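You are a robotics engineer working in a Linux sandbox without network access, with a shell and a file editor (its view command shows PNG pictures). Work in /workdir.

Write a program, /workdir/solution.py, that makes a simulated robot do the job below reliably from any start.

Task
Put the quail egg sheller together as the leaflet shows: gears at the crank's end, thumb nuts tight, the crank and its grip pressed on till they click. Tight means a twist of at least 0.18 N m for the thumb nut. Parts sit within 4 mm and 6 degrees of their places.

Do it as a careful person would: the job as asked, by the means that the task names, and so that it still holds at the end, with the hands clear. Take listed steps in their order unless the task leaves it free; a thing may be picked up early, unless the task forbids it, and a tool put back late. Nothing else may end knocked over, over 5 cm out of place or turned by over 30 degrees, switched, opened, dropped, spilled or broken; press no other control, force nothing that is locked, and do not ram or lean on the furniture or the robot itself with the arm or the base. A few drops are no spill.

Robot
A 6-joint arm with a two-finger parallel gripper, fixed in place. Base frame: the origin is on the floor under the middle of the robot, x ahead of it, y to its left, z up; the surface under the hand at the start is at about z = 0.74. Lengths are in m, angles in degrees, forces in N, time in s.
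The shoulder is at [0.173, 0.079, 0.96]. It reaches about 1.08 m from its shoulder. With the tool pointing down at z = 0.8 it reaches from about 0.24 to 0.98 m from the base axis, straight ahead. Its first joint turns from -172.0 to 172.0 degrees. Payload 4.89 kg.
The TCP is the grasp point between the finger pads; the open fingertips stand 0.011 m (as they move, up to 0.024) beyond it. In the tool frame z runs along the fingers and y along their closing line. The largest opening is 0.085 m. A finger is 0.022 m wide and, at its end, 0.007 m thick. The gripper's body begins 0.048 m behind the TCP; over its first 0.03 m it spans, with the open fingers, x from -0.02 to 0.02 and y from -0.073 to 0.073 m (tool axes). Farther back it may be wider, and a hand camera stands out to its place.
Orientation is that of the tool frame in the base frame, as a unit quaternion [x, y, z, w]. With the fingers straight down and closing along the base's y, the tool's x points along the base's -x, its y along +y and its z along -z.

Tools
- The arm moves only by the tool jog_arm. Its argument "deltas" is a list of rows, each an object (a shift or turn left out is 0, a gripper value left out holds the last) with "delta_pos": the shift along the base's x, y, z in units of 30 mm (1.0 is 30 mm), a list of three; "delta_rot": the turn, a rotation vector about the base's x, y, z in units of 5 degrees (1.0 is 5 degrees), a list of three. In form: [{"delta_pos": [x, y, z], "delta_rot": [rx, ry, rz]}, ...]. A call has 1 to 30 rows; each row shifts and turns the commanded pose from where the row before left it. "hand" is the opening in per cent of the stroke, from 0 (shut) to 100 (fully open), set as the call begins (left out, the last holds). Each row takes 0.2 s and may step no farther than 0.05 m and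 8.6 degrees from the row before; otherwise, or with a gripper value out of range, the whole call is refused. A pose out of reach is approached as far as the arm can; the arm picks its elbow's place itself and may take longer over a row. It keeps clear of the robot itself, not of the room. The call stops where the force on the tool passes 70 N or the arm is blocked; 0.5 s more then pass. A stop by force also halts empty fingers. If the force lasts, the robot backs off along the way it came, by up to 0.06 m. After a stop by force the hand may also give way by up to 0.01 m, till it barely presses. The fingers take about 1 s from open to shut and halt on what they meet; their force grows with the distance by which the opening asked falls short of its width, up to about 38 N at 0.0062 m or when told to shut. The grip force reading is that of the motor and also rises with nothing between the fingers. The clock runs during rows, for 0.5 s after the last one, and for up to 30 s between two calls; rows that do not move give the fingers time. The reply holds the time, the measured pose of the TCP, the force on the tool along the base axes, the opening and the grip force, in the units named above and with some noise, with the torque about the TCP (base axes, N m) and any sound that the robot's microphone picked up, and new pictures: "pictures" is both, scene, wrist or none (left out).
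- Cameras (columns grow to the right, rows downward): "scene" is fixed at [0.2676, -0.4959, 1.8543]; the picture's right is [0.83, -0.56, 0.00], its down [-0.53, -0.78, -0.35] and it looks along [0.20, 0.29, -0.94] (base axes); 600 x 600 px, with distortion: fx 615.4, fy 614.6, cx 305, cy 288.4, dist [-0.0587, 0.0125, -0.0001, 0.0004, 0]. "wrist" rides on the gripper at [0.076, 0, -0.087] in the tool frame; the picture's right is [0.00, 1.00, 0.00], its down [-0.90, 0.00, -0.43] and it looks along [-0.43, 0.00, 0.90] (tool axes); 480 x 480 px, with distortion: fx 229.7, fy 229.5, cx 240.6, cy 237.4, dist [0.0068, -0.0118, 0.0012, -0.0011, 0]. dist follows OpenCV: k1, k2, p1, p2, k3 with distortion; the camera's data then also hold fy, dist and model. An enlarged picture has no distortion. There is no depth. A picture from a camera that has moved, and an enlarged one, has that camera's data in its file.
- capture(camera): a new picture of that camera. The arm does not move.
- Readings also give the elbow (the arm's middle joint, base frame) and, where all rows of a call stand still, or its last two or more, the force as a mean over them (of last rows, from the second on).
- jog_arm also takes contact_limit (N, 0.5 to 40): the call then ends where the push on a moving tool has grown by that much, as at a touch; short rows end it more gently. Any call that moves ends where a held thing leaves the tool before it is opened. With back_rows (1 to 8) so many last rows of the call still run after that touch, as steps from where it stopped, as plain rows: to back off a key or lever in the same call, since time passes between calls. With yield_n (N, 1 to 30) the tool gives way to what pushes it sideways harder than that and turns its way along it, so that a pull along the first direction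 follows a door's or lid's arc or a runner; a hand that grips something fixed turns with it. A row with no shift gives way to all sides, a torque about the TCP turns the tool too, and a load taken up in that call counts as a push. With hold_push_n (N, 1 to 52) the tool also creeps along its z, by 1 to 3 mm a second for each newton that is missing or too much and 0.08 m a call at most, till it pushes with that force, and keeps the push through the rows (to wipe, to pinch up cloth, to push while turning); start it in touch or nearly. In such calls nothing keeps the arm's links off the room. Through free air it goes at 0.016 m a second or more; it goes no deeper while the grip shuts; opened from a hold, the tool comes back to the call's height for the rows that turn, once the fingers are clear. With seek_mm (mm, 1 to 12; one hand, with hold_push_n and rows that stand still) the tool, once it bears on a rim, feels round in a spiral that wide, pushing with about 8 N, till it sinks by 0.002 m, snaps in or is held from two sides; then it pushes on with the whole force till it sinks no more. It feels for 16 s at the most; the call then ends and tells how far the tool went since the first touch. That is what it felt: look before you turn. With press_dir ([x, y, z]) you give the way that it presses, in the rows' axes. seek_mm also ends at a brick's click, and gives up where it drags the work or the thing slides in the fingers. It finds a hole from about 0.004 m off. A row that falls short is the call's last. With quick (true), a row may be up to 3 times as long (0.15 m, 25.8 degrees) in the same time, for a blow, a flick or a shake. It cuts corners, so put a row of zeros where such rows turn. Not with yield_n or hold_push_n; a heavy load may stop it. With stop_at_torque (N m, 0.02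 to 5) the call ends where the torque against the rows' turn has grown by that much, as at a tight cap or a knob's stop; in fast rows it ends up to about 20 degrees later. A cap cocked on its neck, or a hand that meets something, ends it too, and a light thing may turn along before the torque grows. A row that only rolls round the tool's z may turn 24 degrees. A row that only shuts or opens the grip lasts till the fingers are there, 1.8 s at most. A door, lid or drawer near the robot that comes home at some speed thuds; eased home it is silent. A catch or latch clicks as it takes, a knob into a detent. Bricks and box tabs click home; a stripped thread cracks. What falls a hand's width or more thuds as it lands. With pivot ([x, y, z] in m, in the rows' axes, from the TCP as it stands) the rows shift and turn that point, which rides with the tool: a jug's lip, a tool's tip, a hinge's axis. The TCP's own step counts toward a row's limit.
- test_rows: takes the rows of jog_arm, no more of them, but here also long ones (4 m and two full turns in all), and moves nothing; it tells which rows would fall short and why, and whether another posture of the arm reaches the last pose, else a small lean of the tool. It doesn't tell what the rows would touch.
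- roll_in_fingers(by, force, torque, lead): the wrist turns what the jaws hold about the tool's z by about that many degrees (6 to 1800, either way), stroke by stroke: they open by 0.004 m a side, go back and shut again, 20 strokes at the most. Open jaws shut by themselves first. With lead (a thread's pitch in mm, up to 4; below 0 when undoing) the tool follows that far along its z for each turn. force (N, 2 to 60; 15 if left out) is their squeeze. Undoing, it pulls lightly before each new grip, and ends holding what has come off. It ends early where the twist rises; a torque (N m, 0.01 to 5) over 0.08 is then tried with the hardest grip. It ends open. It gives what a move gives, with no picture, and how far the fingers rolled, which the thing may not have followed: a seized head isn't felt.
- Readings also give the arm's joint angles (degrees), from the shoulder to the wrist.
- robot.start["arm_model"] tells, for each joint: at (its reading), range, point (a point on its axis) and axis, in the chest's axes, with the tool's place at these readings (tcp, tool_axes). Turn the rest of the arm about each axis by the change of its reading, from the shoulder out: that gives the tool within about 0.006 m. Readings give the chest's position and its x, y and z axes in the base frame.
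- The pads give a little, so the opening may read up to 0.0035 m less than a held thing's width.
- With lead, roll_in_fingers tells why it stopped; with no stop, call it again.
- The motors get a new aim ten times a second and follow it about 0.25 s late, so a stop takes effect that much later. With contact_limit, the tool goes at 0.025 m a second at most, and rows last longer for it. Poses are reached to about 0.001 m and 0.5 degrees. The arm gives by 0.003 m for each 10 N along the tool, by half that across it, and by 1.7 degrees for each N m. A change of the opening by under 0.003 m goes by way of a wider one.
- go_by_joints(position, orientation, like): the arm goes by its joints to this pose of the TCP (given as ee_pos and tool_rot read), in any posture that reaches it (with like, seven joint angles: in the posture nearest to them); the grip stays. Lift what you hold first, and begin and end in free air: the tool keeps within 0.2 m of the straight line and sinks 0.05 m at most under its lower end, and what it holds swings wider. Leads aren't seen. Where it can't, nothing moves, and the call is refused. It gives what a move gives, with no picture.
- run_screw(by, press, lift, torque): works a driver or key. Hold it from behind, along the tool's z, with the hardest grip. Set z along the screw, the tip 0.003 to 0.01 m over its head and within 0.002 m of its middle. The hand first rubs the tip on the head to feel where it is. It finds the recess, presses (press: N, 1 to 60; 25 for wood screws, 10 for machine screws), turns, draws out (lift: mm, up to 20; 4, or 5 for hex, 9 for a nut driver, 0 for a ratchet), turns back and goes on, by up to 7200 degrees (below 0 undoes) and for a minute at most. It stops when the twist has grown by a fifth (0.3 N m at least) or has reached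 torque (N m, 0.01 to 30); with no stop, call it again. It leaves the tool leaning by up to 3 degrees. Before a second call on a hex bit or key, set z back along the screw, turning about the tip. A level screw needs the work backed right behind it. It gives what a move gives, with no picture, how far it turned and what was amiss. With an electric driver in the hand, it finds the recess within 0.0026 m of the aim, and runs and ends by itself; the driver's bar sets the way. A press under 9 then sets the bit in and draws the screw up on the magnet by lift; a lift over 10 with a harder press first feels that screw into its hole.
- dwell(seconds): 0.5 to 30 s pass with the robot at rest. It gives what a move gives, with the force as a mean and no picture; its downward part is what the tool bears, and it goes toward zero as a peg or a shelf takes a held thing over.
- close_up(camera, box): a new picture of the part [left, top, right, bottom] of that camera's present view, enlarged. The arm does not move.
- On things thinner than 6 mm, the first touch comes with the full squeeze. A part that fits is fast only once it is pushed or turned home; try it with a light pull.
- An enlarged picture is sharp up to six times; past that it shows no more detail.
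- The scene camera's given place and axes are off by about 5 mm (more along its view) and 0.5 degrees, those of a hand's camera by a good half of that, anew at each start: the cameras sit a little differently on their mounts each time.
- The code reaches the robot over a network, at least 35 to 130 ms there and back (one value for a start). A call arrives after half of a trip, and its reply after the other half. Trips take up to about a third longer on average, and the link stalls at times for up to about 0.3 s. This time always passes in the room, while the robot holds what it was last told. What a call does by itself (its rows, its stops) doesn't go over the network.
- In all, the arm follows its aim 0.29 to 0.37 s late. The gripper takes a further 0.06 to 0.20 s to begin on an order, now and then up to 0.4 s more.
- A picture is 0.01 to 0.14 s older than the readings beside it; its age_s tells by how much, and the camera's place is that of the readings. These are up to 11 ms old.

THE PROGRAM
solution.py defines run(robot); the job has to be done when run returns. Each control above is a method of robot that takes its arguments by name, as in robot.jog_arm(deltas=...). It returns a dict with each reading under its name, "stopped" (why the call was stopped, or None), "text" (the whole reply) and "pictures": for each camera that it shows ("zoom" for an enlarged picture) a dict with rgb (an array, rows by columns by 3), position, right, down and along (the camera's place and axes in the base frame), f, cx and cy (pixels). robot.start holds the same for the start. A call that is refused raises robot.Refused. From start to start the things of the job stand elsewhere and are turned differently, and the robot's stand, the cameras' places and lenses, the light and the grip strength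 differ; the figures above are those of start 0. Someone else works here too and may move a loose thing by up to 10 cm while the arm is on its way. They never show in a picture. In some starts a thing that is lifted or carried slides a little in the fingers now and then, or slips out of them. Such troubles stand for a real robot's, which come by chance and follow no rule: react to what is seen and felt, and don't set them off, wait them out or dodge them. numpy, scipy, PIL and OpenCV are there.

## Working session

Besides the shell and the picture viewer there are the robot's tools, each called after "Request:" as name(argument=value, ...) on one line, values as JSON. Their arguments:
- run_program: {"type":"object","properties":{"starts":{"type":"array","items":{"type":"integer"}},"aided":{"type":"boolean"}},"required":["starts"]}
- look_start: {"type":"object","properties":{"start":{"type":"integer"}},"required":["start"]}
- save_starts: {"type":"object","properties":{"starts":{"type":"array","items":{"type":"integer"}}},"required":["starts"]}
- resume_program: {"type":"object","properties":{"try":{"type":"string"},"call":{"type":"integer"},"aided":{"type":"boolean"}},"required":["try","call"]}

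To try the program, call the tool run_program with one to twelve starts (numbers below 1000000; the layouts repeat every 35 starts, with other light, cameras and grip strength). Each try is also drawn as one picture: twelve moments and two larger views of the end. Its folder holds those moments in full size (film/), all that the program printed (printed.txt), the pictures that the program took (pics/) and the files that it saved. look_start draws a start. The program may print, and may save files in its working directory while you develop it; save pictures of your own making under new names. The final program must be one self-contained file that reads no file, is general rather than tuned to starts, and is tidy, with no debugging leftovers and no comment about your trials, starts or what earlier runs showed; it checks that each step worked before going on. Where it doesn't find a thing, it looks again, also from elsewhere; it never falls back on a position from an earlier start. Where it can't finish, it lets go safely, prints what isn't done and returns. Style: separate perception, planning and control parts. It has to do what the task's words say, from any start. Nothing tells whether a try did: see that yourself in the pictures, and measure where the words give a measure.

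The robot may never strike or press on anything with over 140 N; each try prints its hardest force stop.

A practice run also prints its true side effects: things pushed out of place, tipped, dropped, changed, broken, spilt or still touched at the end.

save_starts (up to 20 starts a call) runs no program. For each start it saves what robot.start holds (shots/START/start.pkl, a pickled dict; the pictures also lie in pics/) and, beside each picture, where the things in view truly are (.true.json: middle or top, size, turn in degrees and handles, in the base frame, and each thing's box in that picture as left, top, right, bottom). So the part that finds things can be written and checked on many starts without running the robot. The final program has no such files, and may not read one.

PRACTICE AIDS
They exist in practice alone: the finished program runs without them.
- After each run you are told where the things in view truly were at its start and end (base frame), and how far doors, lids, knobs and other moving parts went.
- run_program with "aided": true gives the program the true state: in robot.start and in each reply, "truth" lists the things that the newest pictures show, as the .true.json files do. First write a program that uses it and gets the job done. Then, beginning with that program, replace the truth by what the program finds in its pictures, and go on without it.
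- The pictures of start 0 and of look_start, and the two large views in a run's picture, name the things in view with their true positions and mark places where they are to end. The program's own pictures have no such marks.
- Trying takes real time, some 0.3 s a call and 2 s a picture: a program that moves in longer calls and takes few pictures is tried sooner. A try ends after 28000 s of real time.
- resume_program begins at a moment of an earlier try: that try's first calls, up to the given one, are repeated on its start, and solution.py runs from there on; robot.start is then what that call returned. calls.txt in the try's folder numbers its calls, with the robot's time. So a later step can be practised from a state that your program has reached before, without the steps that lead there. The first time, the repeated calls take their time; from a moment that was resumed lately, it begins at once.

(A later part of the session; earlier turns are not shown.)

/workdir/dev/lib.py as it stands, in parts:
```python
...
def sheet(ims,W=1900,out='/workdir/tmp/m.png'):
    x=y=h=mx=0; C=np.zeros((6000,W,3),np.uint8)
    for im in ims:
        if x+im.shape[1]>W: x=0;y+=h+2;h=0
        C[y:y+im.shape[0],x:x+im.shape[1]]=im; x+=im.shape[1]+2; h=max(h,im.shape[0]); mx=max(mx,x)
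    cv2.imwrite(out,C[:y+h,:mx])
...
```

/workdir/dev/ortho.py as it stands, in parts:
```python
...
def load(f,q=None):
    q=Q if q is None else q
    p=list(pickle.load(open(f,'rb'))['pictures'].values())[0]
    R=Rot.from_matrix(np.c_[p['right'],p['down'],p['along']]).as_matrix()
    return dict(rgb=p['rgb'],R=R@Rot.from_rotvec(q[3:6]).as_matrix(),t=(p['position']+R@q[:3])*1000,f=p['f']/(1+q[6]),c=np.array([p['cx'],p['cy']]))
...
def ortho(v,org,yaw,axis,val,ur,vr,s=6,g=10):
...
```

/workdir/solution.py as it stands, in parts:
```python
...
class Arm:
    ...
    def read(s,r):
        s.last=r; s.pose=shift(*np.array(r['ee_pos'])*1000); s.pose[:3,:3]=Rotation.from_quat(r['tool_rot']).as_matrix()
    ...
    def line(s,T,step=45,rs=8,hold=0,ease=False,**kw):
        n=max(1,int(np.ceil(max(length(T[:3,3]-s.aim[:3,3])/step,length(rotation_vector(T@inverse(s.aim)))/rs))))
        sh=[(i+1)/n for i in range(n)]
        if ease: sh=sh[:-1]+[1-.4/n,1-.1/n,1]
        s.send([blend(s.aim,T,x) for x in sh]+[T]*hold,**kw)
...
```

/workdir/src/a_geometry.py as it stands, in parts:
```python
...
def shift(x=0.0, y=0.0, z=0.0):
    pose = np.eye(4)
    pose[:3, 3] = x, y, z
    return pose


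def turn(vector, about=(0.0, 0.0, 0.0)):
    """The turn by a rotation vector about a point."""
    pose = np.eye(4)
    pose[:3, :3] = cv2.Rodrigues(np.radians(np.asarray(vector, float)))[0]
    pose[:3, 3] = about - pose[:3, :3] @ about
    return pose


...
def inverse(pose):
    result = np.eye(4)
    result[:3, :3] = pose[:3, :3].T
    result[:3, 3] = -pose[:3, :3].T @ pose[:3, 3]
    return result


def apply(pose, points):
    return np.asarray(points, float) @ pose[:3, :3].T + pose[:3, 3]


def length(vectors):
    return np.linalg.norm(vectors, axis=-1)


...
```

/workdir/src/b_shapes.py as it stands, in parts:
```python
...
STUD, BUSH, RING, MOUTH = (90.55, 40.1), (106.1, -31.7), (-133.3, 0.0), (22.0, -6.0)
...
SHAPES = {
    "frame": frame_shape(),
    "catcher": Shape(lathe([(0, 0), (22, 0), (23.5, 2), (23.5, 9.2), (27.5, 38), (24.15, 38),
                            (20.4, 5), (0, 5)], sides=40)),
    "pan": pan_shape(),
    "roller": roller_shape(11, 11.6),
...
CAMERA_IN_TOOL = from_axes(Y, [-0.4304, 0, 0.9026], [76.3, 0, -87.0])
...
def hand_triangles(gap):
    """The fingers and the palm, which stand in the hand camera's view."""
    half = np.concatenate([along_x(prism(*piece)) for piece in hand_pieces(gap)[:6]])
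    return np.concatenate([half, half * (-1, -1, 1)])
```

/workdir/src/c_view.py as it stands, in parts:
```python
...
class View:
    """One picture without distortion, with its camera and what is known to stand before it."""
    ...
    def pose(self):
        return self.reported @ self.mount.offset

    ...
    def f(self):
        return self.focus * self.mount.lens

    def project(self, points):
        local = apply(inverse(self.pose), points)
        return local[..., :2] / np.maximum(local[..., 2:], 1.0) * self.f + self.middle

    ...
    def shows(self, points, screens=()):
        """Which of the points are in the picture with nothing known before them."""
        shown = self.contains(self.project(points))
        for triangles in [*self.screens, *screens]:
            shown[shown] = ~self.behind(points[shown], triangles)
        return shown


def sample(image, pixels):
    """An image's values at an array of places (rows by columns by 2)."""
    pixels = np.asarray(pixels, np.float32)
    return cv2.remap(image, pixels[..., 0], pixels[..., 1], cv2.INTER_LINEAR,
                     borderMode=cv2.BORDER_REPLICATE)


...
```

View /workdir/tmp/m.png

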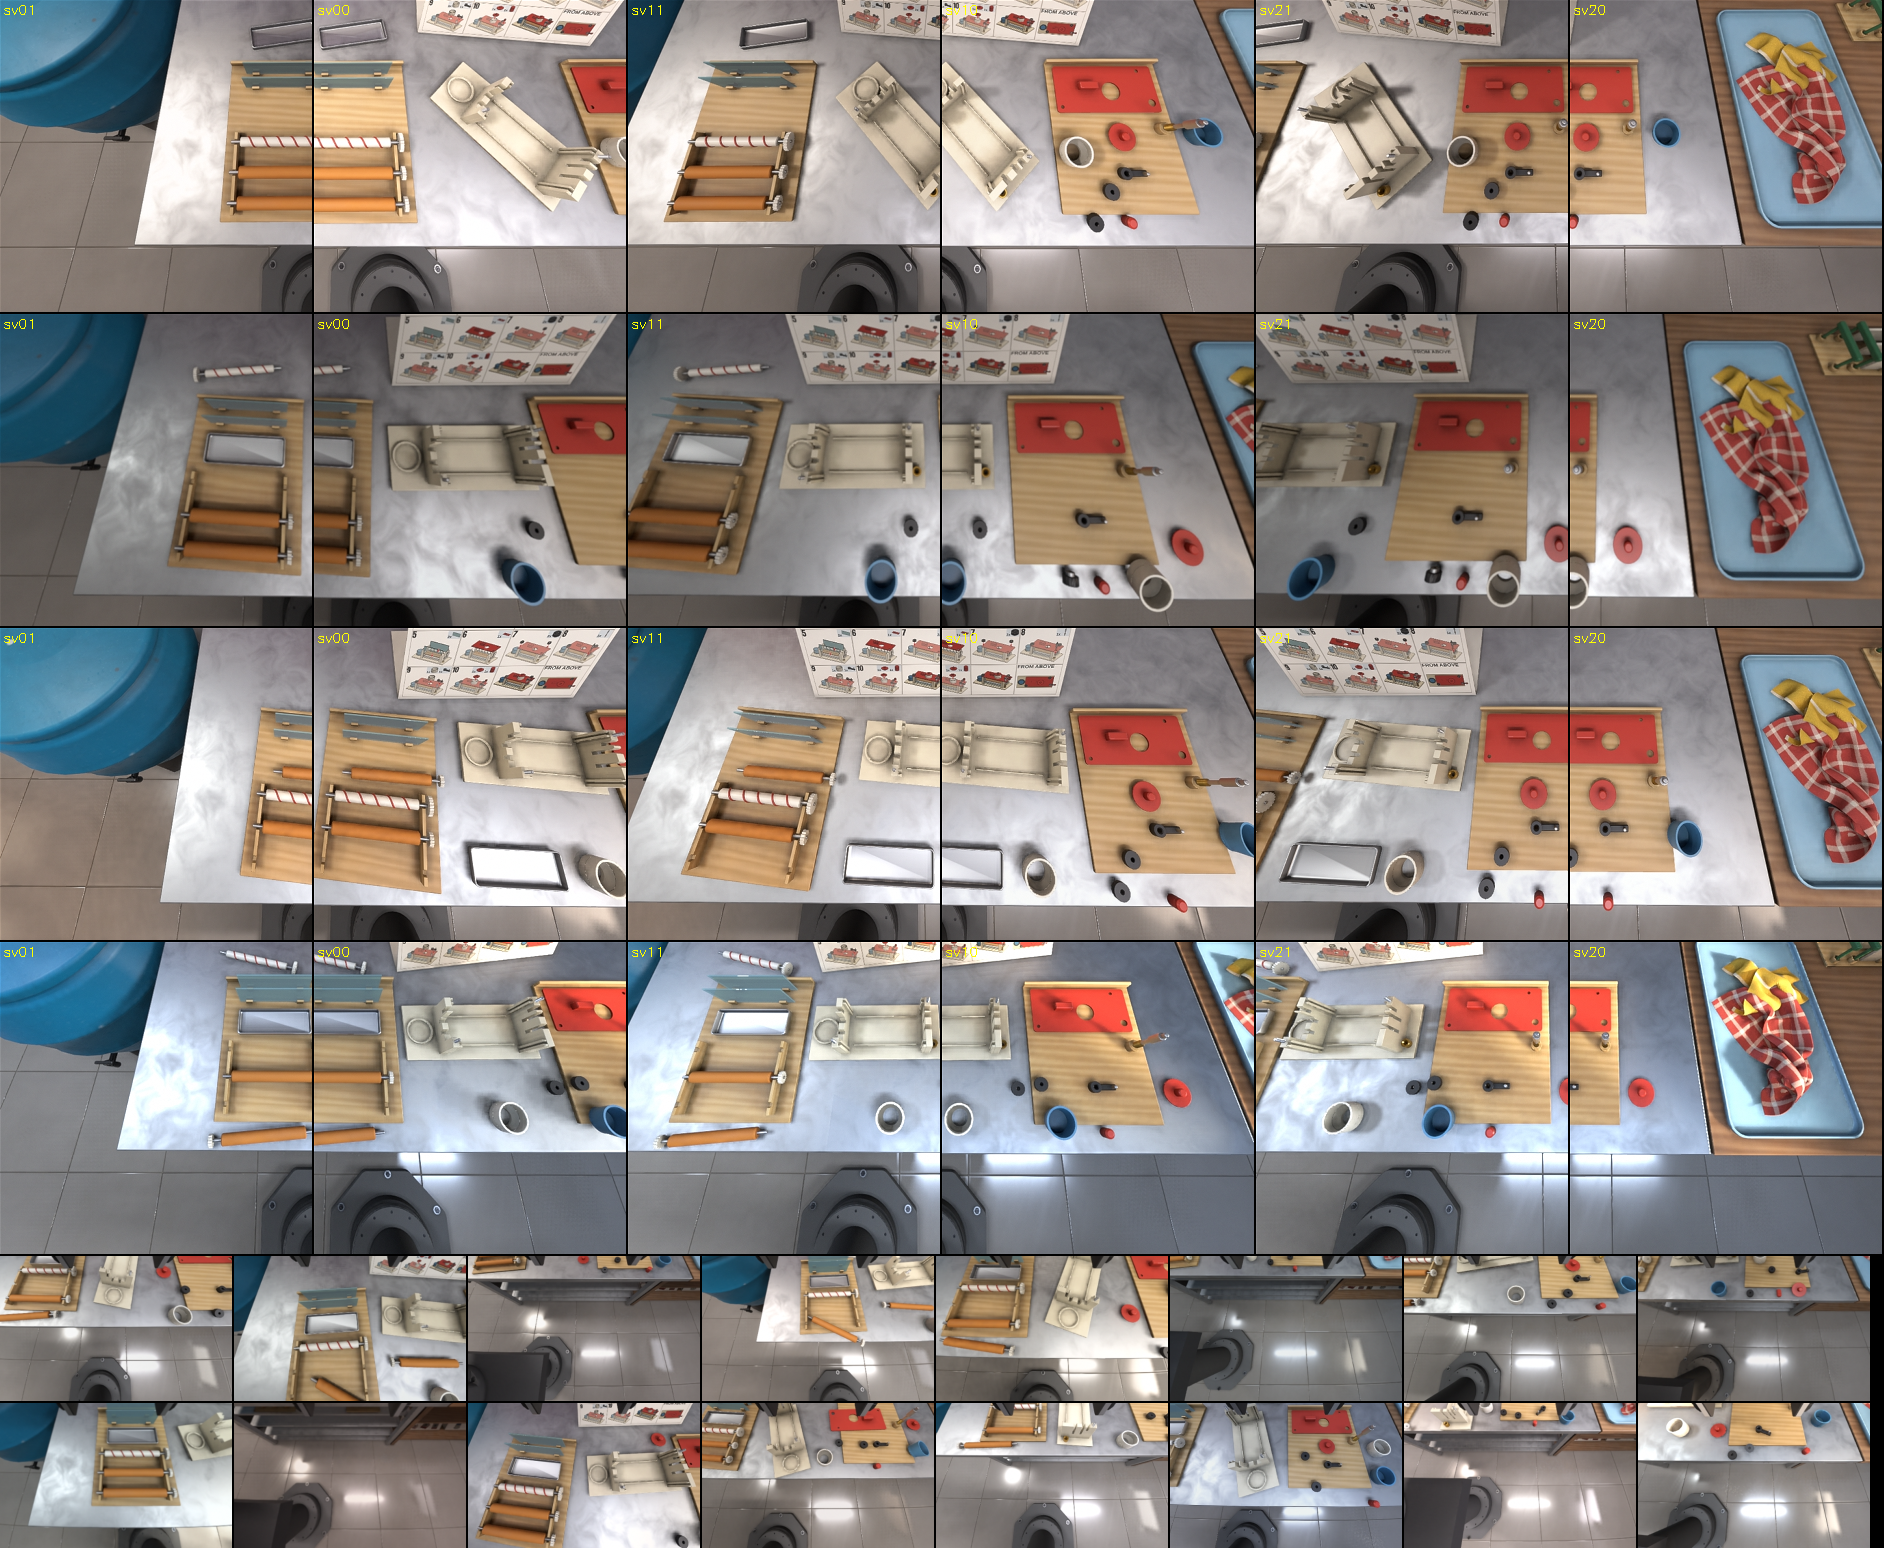

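```bash
cd /workdir; cat > tmp/t.py <<'E'
import sys; sys.path.insert(0,'dev')
from ortho import *
o,l=pickle.load(open('data/m1.pk','rb')); q=np.r_[o[:3,3]/1000,Rot.from_matrix(o[:3,:3]).as_rotvec(),1/l-1]
V=lambda n: load(f'data/{n}.pkl',q)
O=lambda n,org,yaw,*a,**k: ortho(V(n),np.array(org,float),yaw,*a,**k)
v=V('s1c/g100'); Rl=Rot.from_euler('z',-89.6,degrees=True)*Rot.from_euler('x',60,degrees=True); Rl=Rl.as_matrix(); v['t']=Rl.T@(v['t']-[771,-120,741]); v['R']=Rl.T@v['R']
sheet([O('s1b/L0',[610,185,740],-90,'z',10,(-130,130),(-170,170),s=2.2,g=20),O('s1b/L2',[610,185,740],-90,'x',94,(-170,170),(-10,50),s=3.6,g=10),
O('sv2/sv21',[500,-375,740],-90,'z',10,(-140,140),(-165,165),s=2.2,g=20),O('sv0/sv11',[553,154,740],-90,'z',10,(-130,130),(-190,170),s=2,g=20),ortho(v,np.zeros(3),0,'z',0,(-240,240),(-20,330),s=1.5,g=20)])
E
python3 tmp/t.py
cat > dev/truth.py <<'E'
NAMES={'sheller frame':'frame','rubber roller':'roller','feed spiral':'spiral','shell pan':'pan','side pane':'pane','red sheller cover':'cover','white hopper':'hopper','hopper stopper':'stopper','blue egg catcher':'catcher','worm shaft':'shaft','thumb nut':'nut','crank':'crank','red crank grip':'grip'}
def truepose(t):
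    k=NAMES[t['name']]
    return k,shift(*np.array(t['centre'])*1000)@turn(Z*t['yaw'])@shift(*-SHAPES[k].centre)
def things(s): return json.load(open(f'/workdir/shots/{s%35}/pics/000_scene.true.json'))['things']
E
cat > tmp/t2.py <<'E'
exec(open('/workdir/dev/lib.py').read()); exec(open('/workdir/dev/truth.py').read())
C=np.full((700,900,3),255,np.uint8); cols=dict(frame=(0,200,200),roller=(0,120,255),pane=(160,160,0),cover=(0,0,255),stopper=(100,0,200),grip=(200,0,200),catcher=(255,0,0),nut=(0,0,0),crank=(60,60,60),hopper=(0,255,0),wood=(40,100,140),table=(170,170,170))
S={k:[] for k in cols}
for s in range(35):
    d=pickle.load(open(f'shots/{s}/start.pkl','rb')); v=View(d['pictures']['wrist']); v.screens=[apply(v.pose@inverse(CAMERA_IN_TOOL),hand_triangles(85))]
    tp=[truepose(t) for t in things(s) if not t['tilt']]
    for k,T in tp:
        L=[]
        if k in cols:
            P=SHAPES[k].points; c=SHAPES[k].centre; P=c+(P-c)*(.5 if k not in('cover','hopper') else .9); P=P[::max(1,len(P)//30)]
            if k=='cover': P=P[length(P[:,:2]-MOUTH)>28]
            if k=='crank': P=np.array([[x,0,8] for x in range(-4,26,2)])
            L.append((k,P))
        if k=='cover': L.append(('wood',np.array([[x,y,0] for x in range(-90,100,30) for y in(-70,-120,-200)])))
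        if k=='frame': L.append(('table',np.array([[x,y,0] for x in range(-90,100,30) for y in(-75,-90)])))
        for k,P in L:
            P=apply(T,P); P=P[v.shows(P)]
            if len(P)>8: S[k].append(sample(v.rgb,v.project(P)[None])[0])
for k,l in S.items():
    med=np.array([np.median(c,0) for c in l])+6; f=lambda c:np.c_[np.log(c[:,0]/c[:,1]),np.log(c[:,2]/c[:,1]),c.max(1)]
    print(k,len(l),*np.percentile(f(med),[3,50,97],axis=0).T)
    for u,w,b in f(np.concatenate(l)+6): cv2.circle(C,(int(350+u*300),int(250-w*300)),1,cols[k],-1)
for g in np.arange(-1,2,.5): cv2.line(C,(int(350+g*300),0),(int(350+g*300),700),(200,200,200)); cv2.line(C,(0,int(250+g*300)),(900,int(250+g*300)),(200,200,200))
cv2.imwrite('tmp/m1.png',C)
E
python3 tmp/t2.py
```

```text
frame 32 [0.   0.05 0.09] [-0.16 -0.11 -0.05] [162.04 201.61 248.89]
roller 46 [0.34 0.41 0.47] [-0.66 -0.59 -0.47] [155.24 194.27 239.57]
pane 38 [-0.27 -0.2  -0.09] [-0.02  0.05  0.09] [ 99.52 121.91 150.12]
cover 24 [0.96 1.01 1.06] [-0.21 -0.15 -0.05] [161.96 193.09 243.27]
stopper 21 [0.88 1.03 1.07] [-0.19 -0.15 -0.06] [145.5  170.2  210.19]
grip 17 [0.77 0.89 0.95] [-0.19 -0.11 -0.02] [102.95 187.89 232.1 ]
catcher 15 [-0.62 -0.5  -0.33] [0.17 0.28 0.43] [ 85.99 100.38 120.48]
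nut 40 [-0.06  0.01  0.11] [-0.16  0.02  0.12] [48.38 68.17 94.38]
crank 20 [-0.03  0.06  0.2 ] [-0.23 -0.05  0.1 ] [46.42 61.03 72.84]
hopper 23 [-0.01  0.03  0.1 ] [-0.11 -0.06  0.03] [123.39 145.06 251.1 ]
wood 23 [0.12 0.17 0.25] [-0.38 -0.32 -0.16] [156.24 196.99 248.81]
table 32 [-0.05  0.02  0.08] [-0.09  0.    0.09] [126.7  166.77 252.93]
```

View /workdir/tmp/m.png

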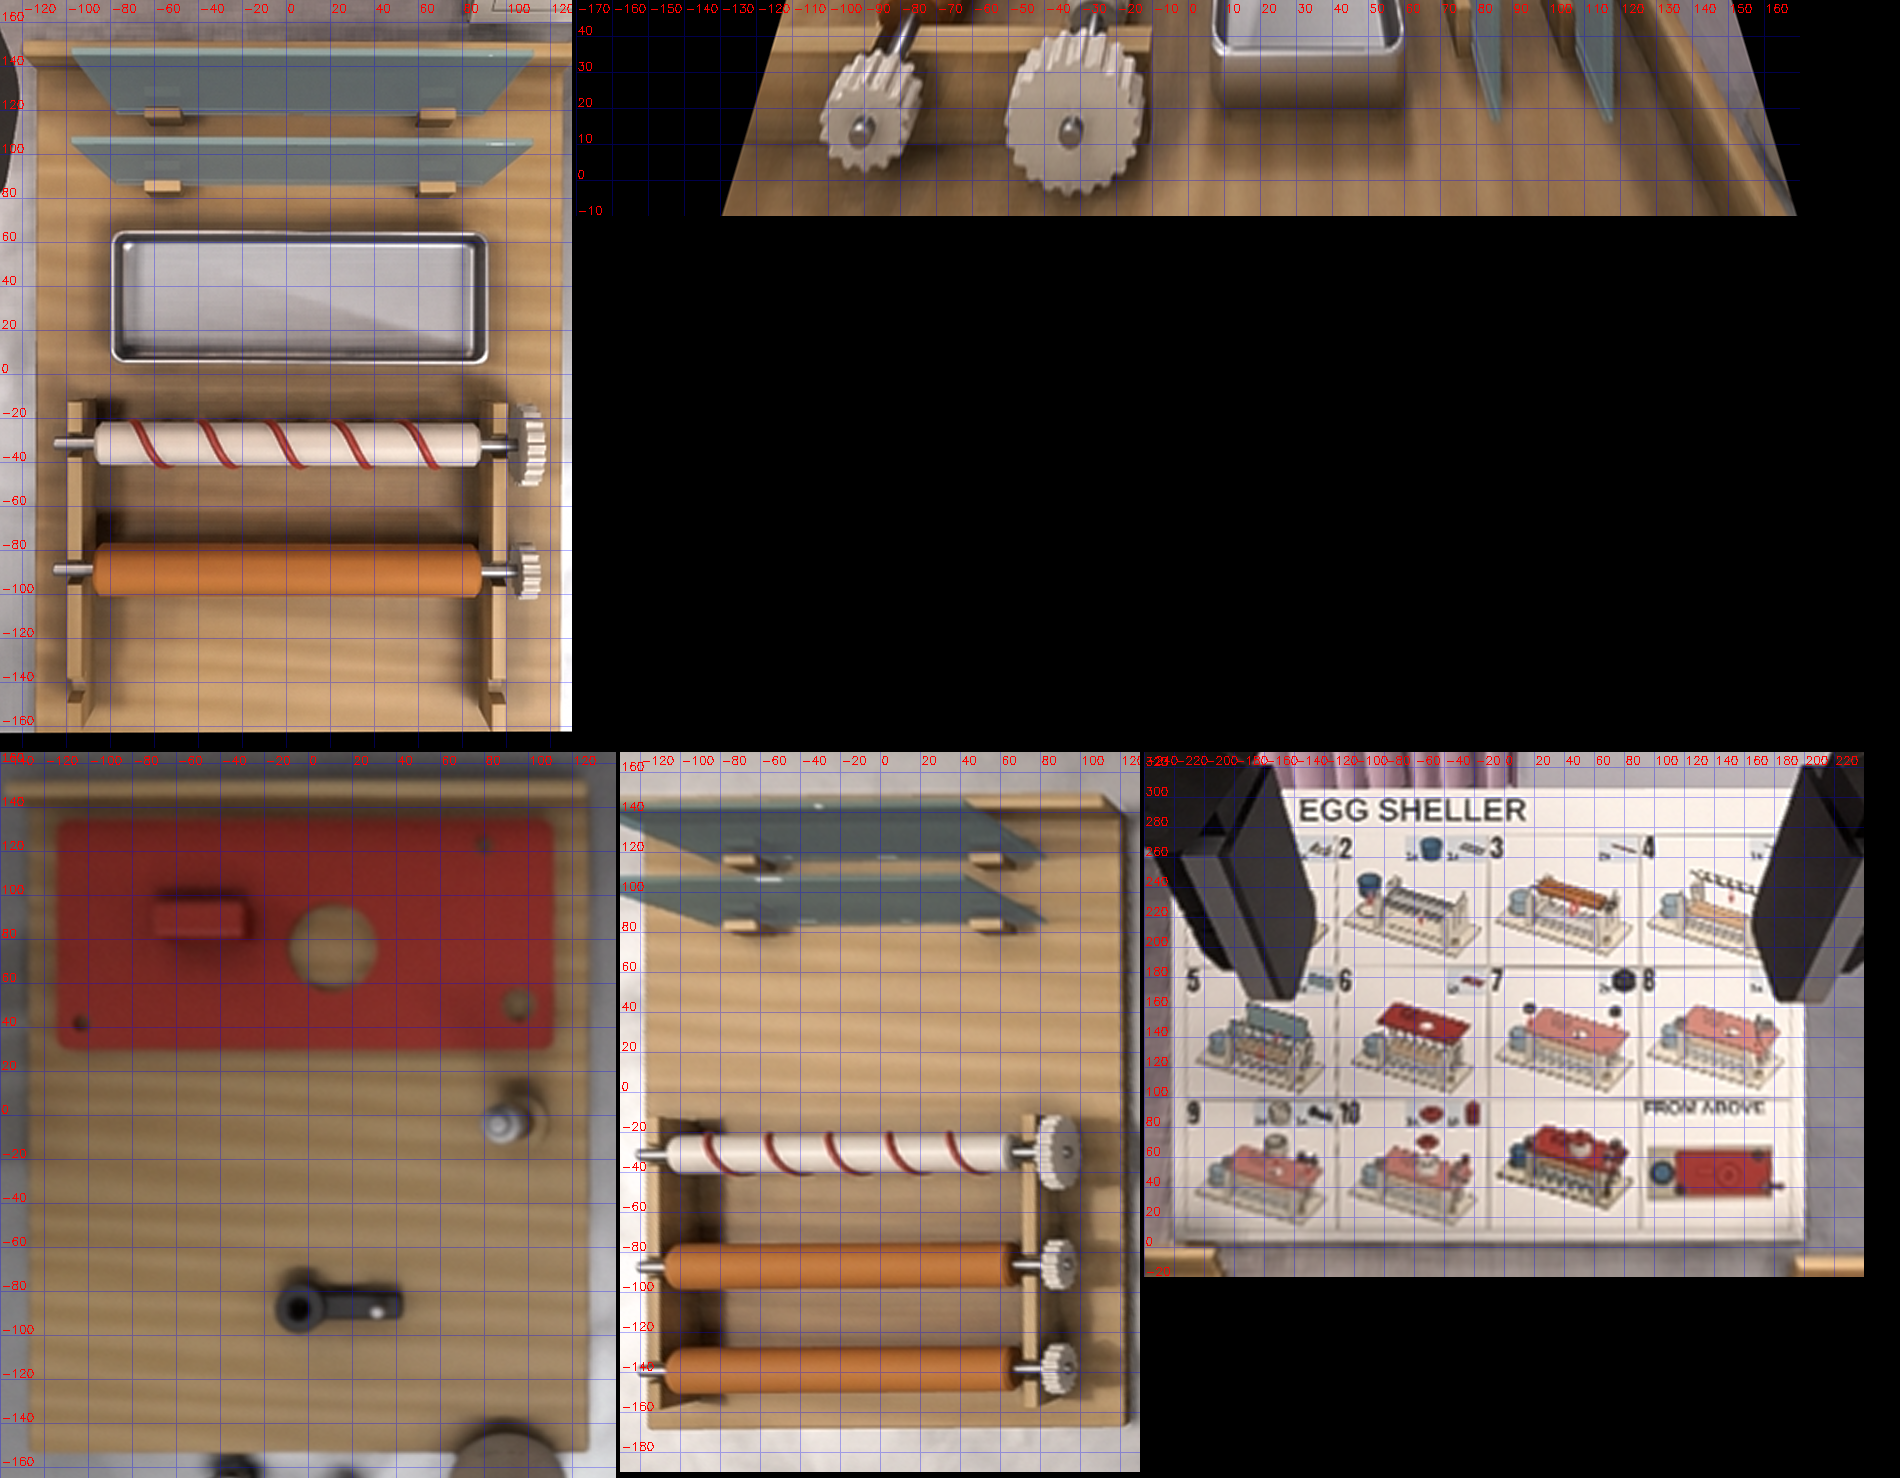

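View /workdir/tmp/m1.png

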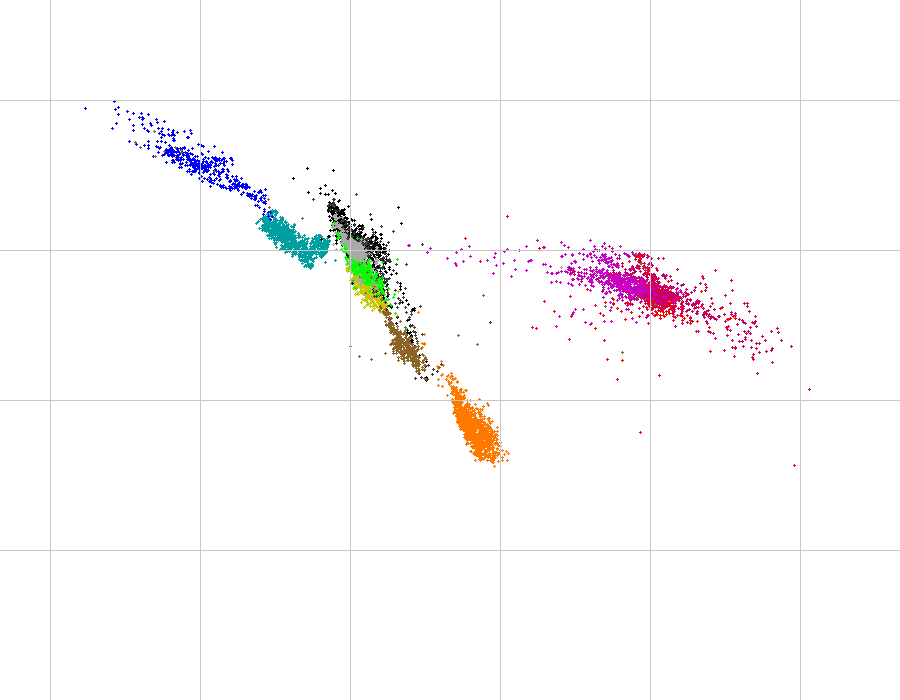

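```bash
cd /workdir && ls -la . src dev data tmp runs && wc -l src/* dev/*
```

```text
.:
total 68
drwxr-xr-x 10 agent agent  4096 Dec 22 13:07 .
drwxr-xr-x 22 root  root   4096 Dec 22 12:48 ..
drwxr-xr-x  9 agent agent  4096 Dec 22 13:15 data
drwxr-xr-x  2 agent agent  4096 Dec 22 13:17 dev
drwxr-xr-x  2 agent agent  4096 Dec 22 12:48 pics
drwxr-xr-x 11 agent agent  4096 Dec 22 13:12 runs
drwxr-xr-x 37 agent agent  4096 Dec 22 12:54 shots
-rw-r--r--  1 agent agent 25186 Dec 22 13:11 solution.py
drwxr-xr-x  2 agent agent  4096 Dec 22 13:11 src
drwxr-xr-x  3 agent agent  4096 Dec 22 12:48 start0
drwxr-xr-x  2 agent agent  4096 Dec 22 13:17 tmp

data:
total 40
drwxr-xr-x  9 agent agent 4096 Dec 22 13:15 .
drwxr-xr-x 10 agent agent 4096 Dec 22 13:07 ..
-rw-r--r--  1 agent agent  310 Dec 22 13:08 m1.pk
drwxr-xr-x  2 agent agent 4096 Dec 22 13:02 s1a
drwxr-xr-x  2 agent agent 4096 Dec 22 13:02 s1b
drwxr-xr-x  2 agent agent 4096 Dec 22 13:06 s1c
drwxr-xr-x  2 agent agent 4096 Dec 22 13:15 sv0
drwxr-xr-x  2 agent agent 4096 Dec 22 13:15 sv18
drwxr-xr-x  2 agent agent 4096 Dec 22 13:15 sv2
drwxr-xr-x  2 agent agent 4096 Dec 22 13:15 sv28

dev:
total 32
drwxr-xr-x  2 agent agent 4096 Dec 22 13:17 .
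drwxr-xr-x 10 agent agent 4096 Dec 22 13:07 ..
-rw-r--r--  1 agent agent 2139 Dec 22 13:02 ba.py
-rw-r--r--  1 agent agent 2004 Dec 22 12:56 base0.py
-rw-r--r--  1 agent agent 3952 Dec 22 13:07 lib.py
-rw-r--r--  1 agent agent  573 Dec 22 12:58 mz.py
-rw-r--r--  1 agent agent 2094 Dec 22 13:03 ortho.py
-rw-r--r--  1 agent agent  534 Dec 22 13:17 truth.py

runs:
total 44
drwxr-xr-x 11 agent agent 4096 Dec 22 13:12 .
drwxr-xr-x 10 agent agent 4096 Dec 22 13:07 ..
drwxr-xr-x  4 agent agent 4096 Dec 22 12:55 003_start1
drwxr-xr-x  3 agent agent 4096 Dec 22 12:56 004_start1
drwxr-xr-x  4 agent agent 4096 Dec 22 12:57 005_start1
drwxr-xr-x  4 agent agent 4096 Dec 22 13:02 006_start1
drwxr-xr-x  4 agent agent 4096 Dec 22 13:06 007_start1
drwxr-xr-x  4 agent agent 4096 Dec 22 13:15 008_start0
drwxr-xr-x  4 agent agent 4096 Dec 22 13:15 008_start18
drwxr-xr-x  4 agent agent 4096 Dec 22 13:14 008_start2
drwxr-xr-x  4 agent agent 4096 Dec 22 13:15 008_start28

src:
total 36
drwxr-xr-x  2 agent agent 4096 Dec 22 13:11 .
drwxr-xr-x 10 agent agent 4096 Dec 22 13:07 ..
-rw-r--r--  1 agent agent 6799 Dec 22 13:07 a_geometry.py
-rw-r--r--  1 agent agent 6045 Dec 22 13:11 b_shapes.py
-rw-r--r--  1 agent agent 7259 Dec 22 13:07 c_view.py
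-rw-r--r--  1 agent agent 2921 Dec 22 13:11 f_kin.py

tmp:
total 8808
drwxr-xr-x  2 agent agent    4096 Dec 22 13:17 .
drwxr-xr-x 10 agent agent    4096 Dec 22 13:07 ..
-rw-r--r--  1 agent agent    2042 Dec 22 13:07 fr.py
-rw-r--r--  1 agent agent     794 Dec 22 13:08 fr2.py
-rw-r--r--  1 agent agent 3220288 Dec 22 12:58 leaf.png
-rw-r--r--  1 agent agent 2307345 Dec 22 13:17 m.png
-rw-r--r--  1 agent agent   39137 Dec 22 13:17 m1.png
-rw-r--r--  1 agent agent 3409215 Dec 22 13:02 m2.png
-rw-r--r--  1 agent agent     342 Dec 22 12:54 mont.py
-rw-r--r--  1 agent agent    3414 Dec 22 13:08 parts.py
-rw-r--r--  1 agent agent     794 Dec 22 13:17 t.py
-rw-r--r--  1 agent agent    1793 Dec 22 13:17 t2.py
  184 src/a_geometry.py
  122 src/b_shapes.py
  154 src/c_view.py
   60 src/f_kin.py
   37 dev/ba.py
   38 dev/base0.py
   56 dev/lib.py
    9 dev/mz.py
   36 dev/ortho.py
    5 dev/truth.py
  701 total
```

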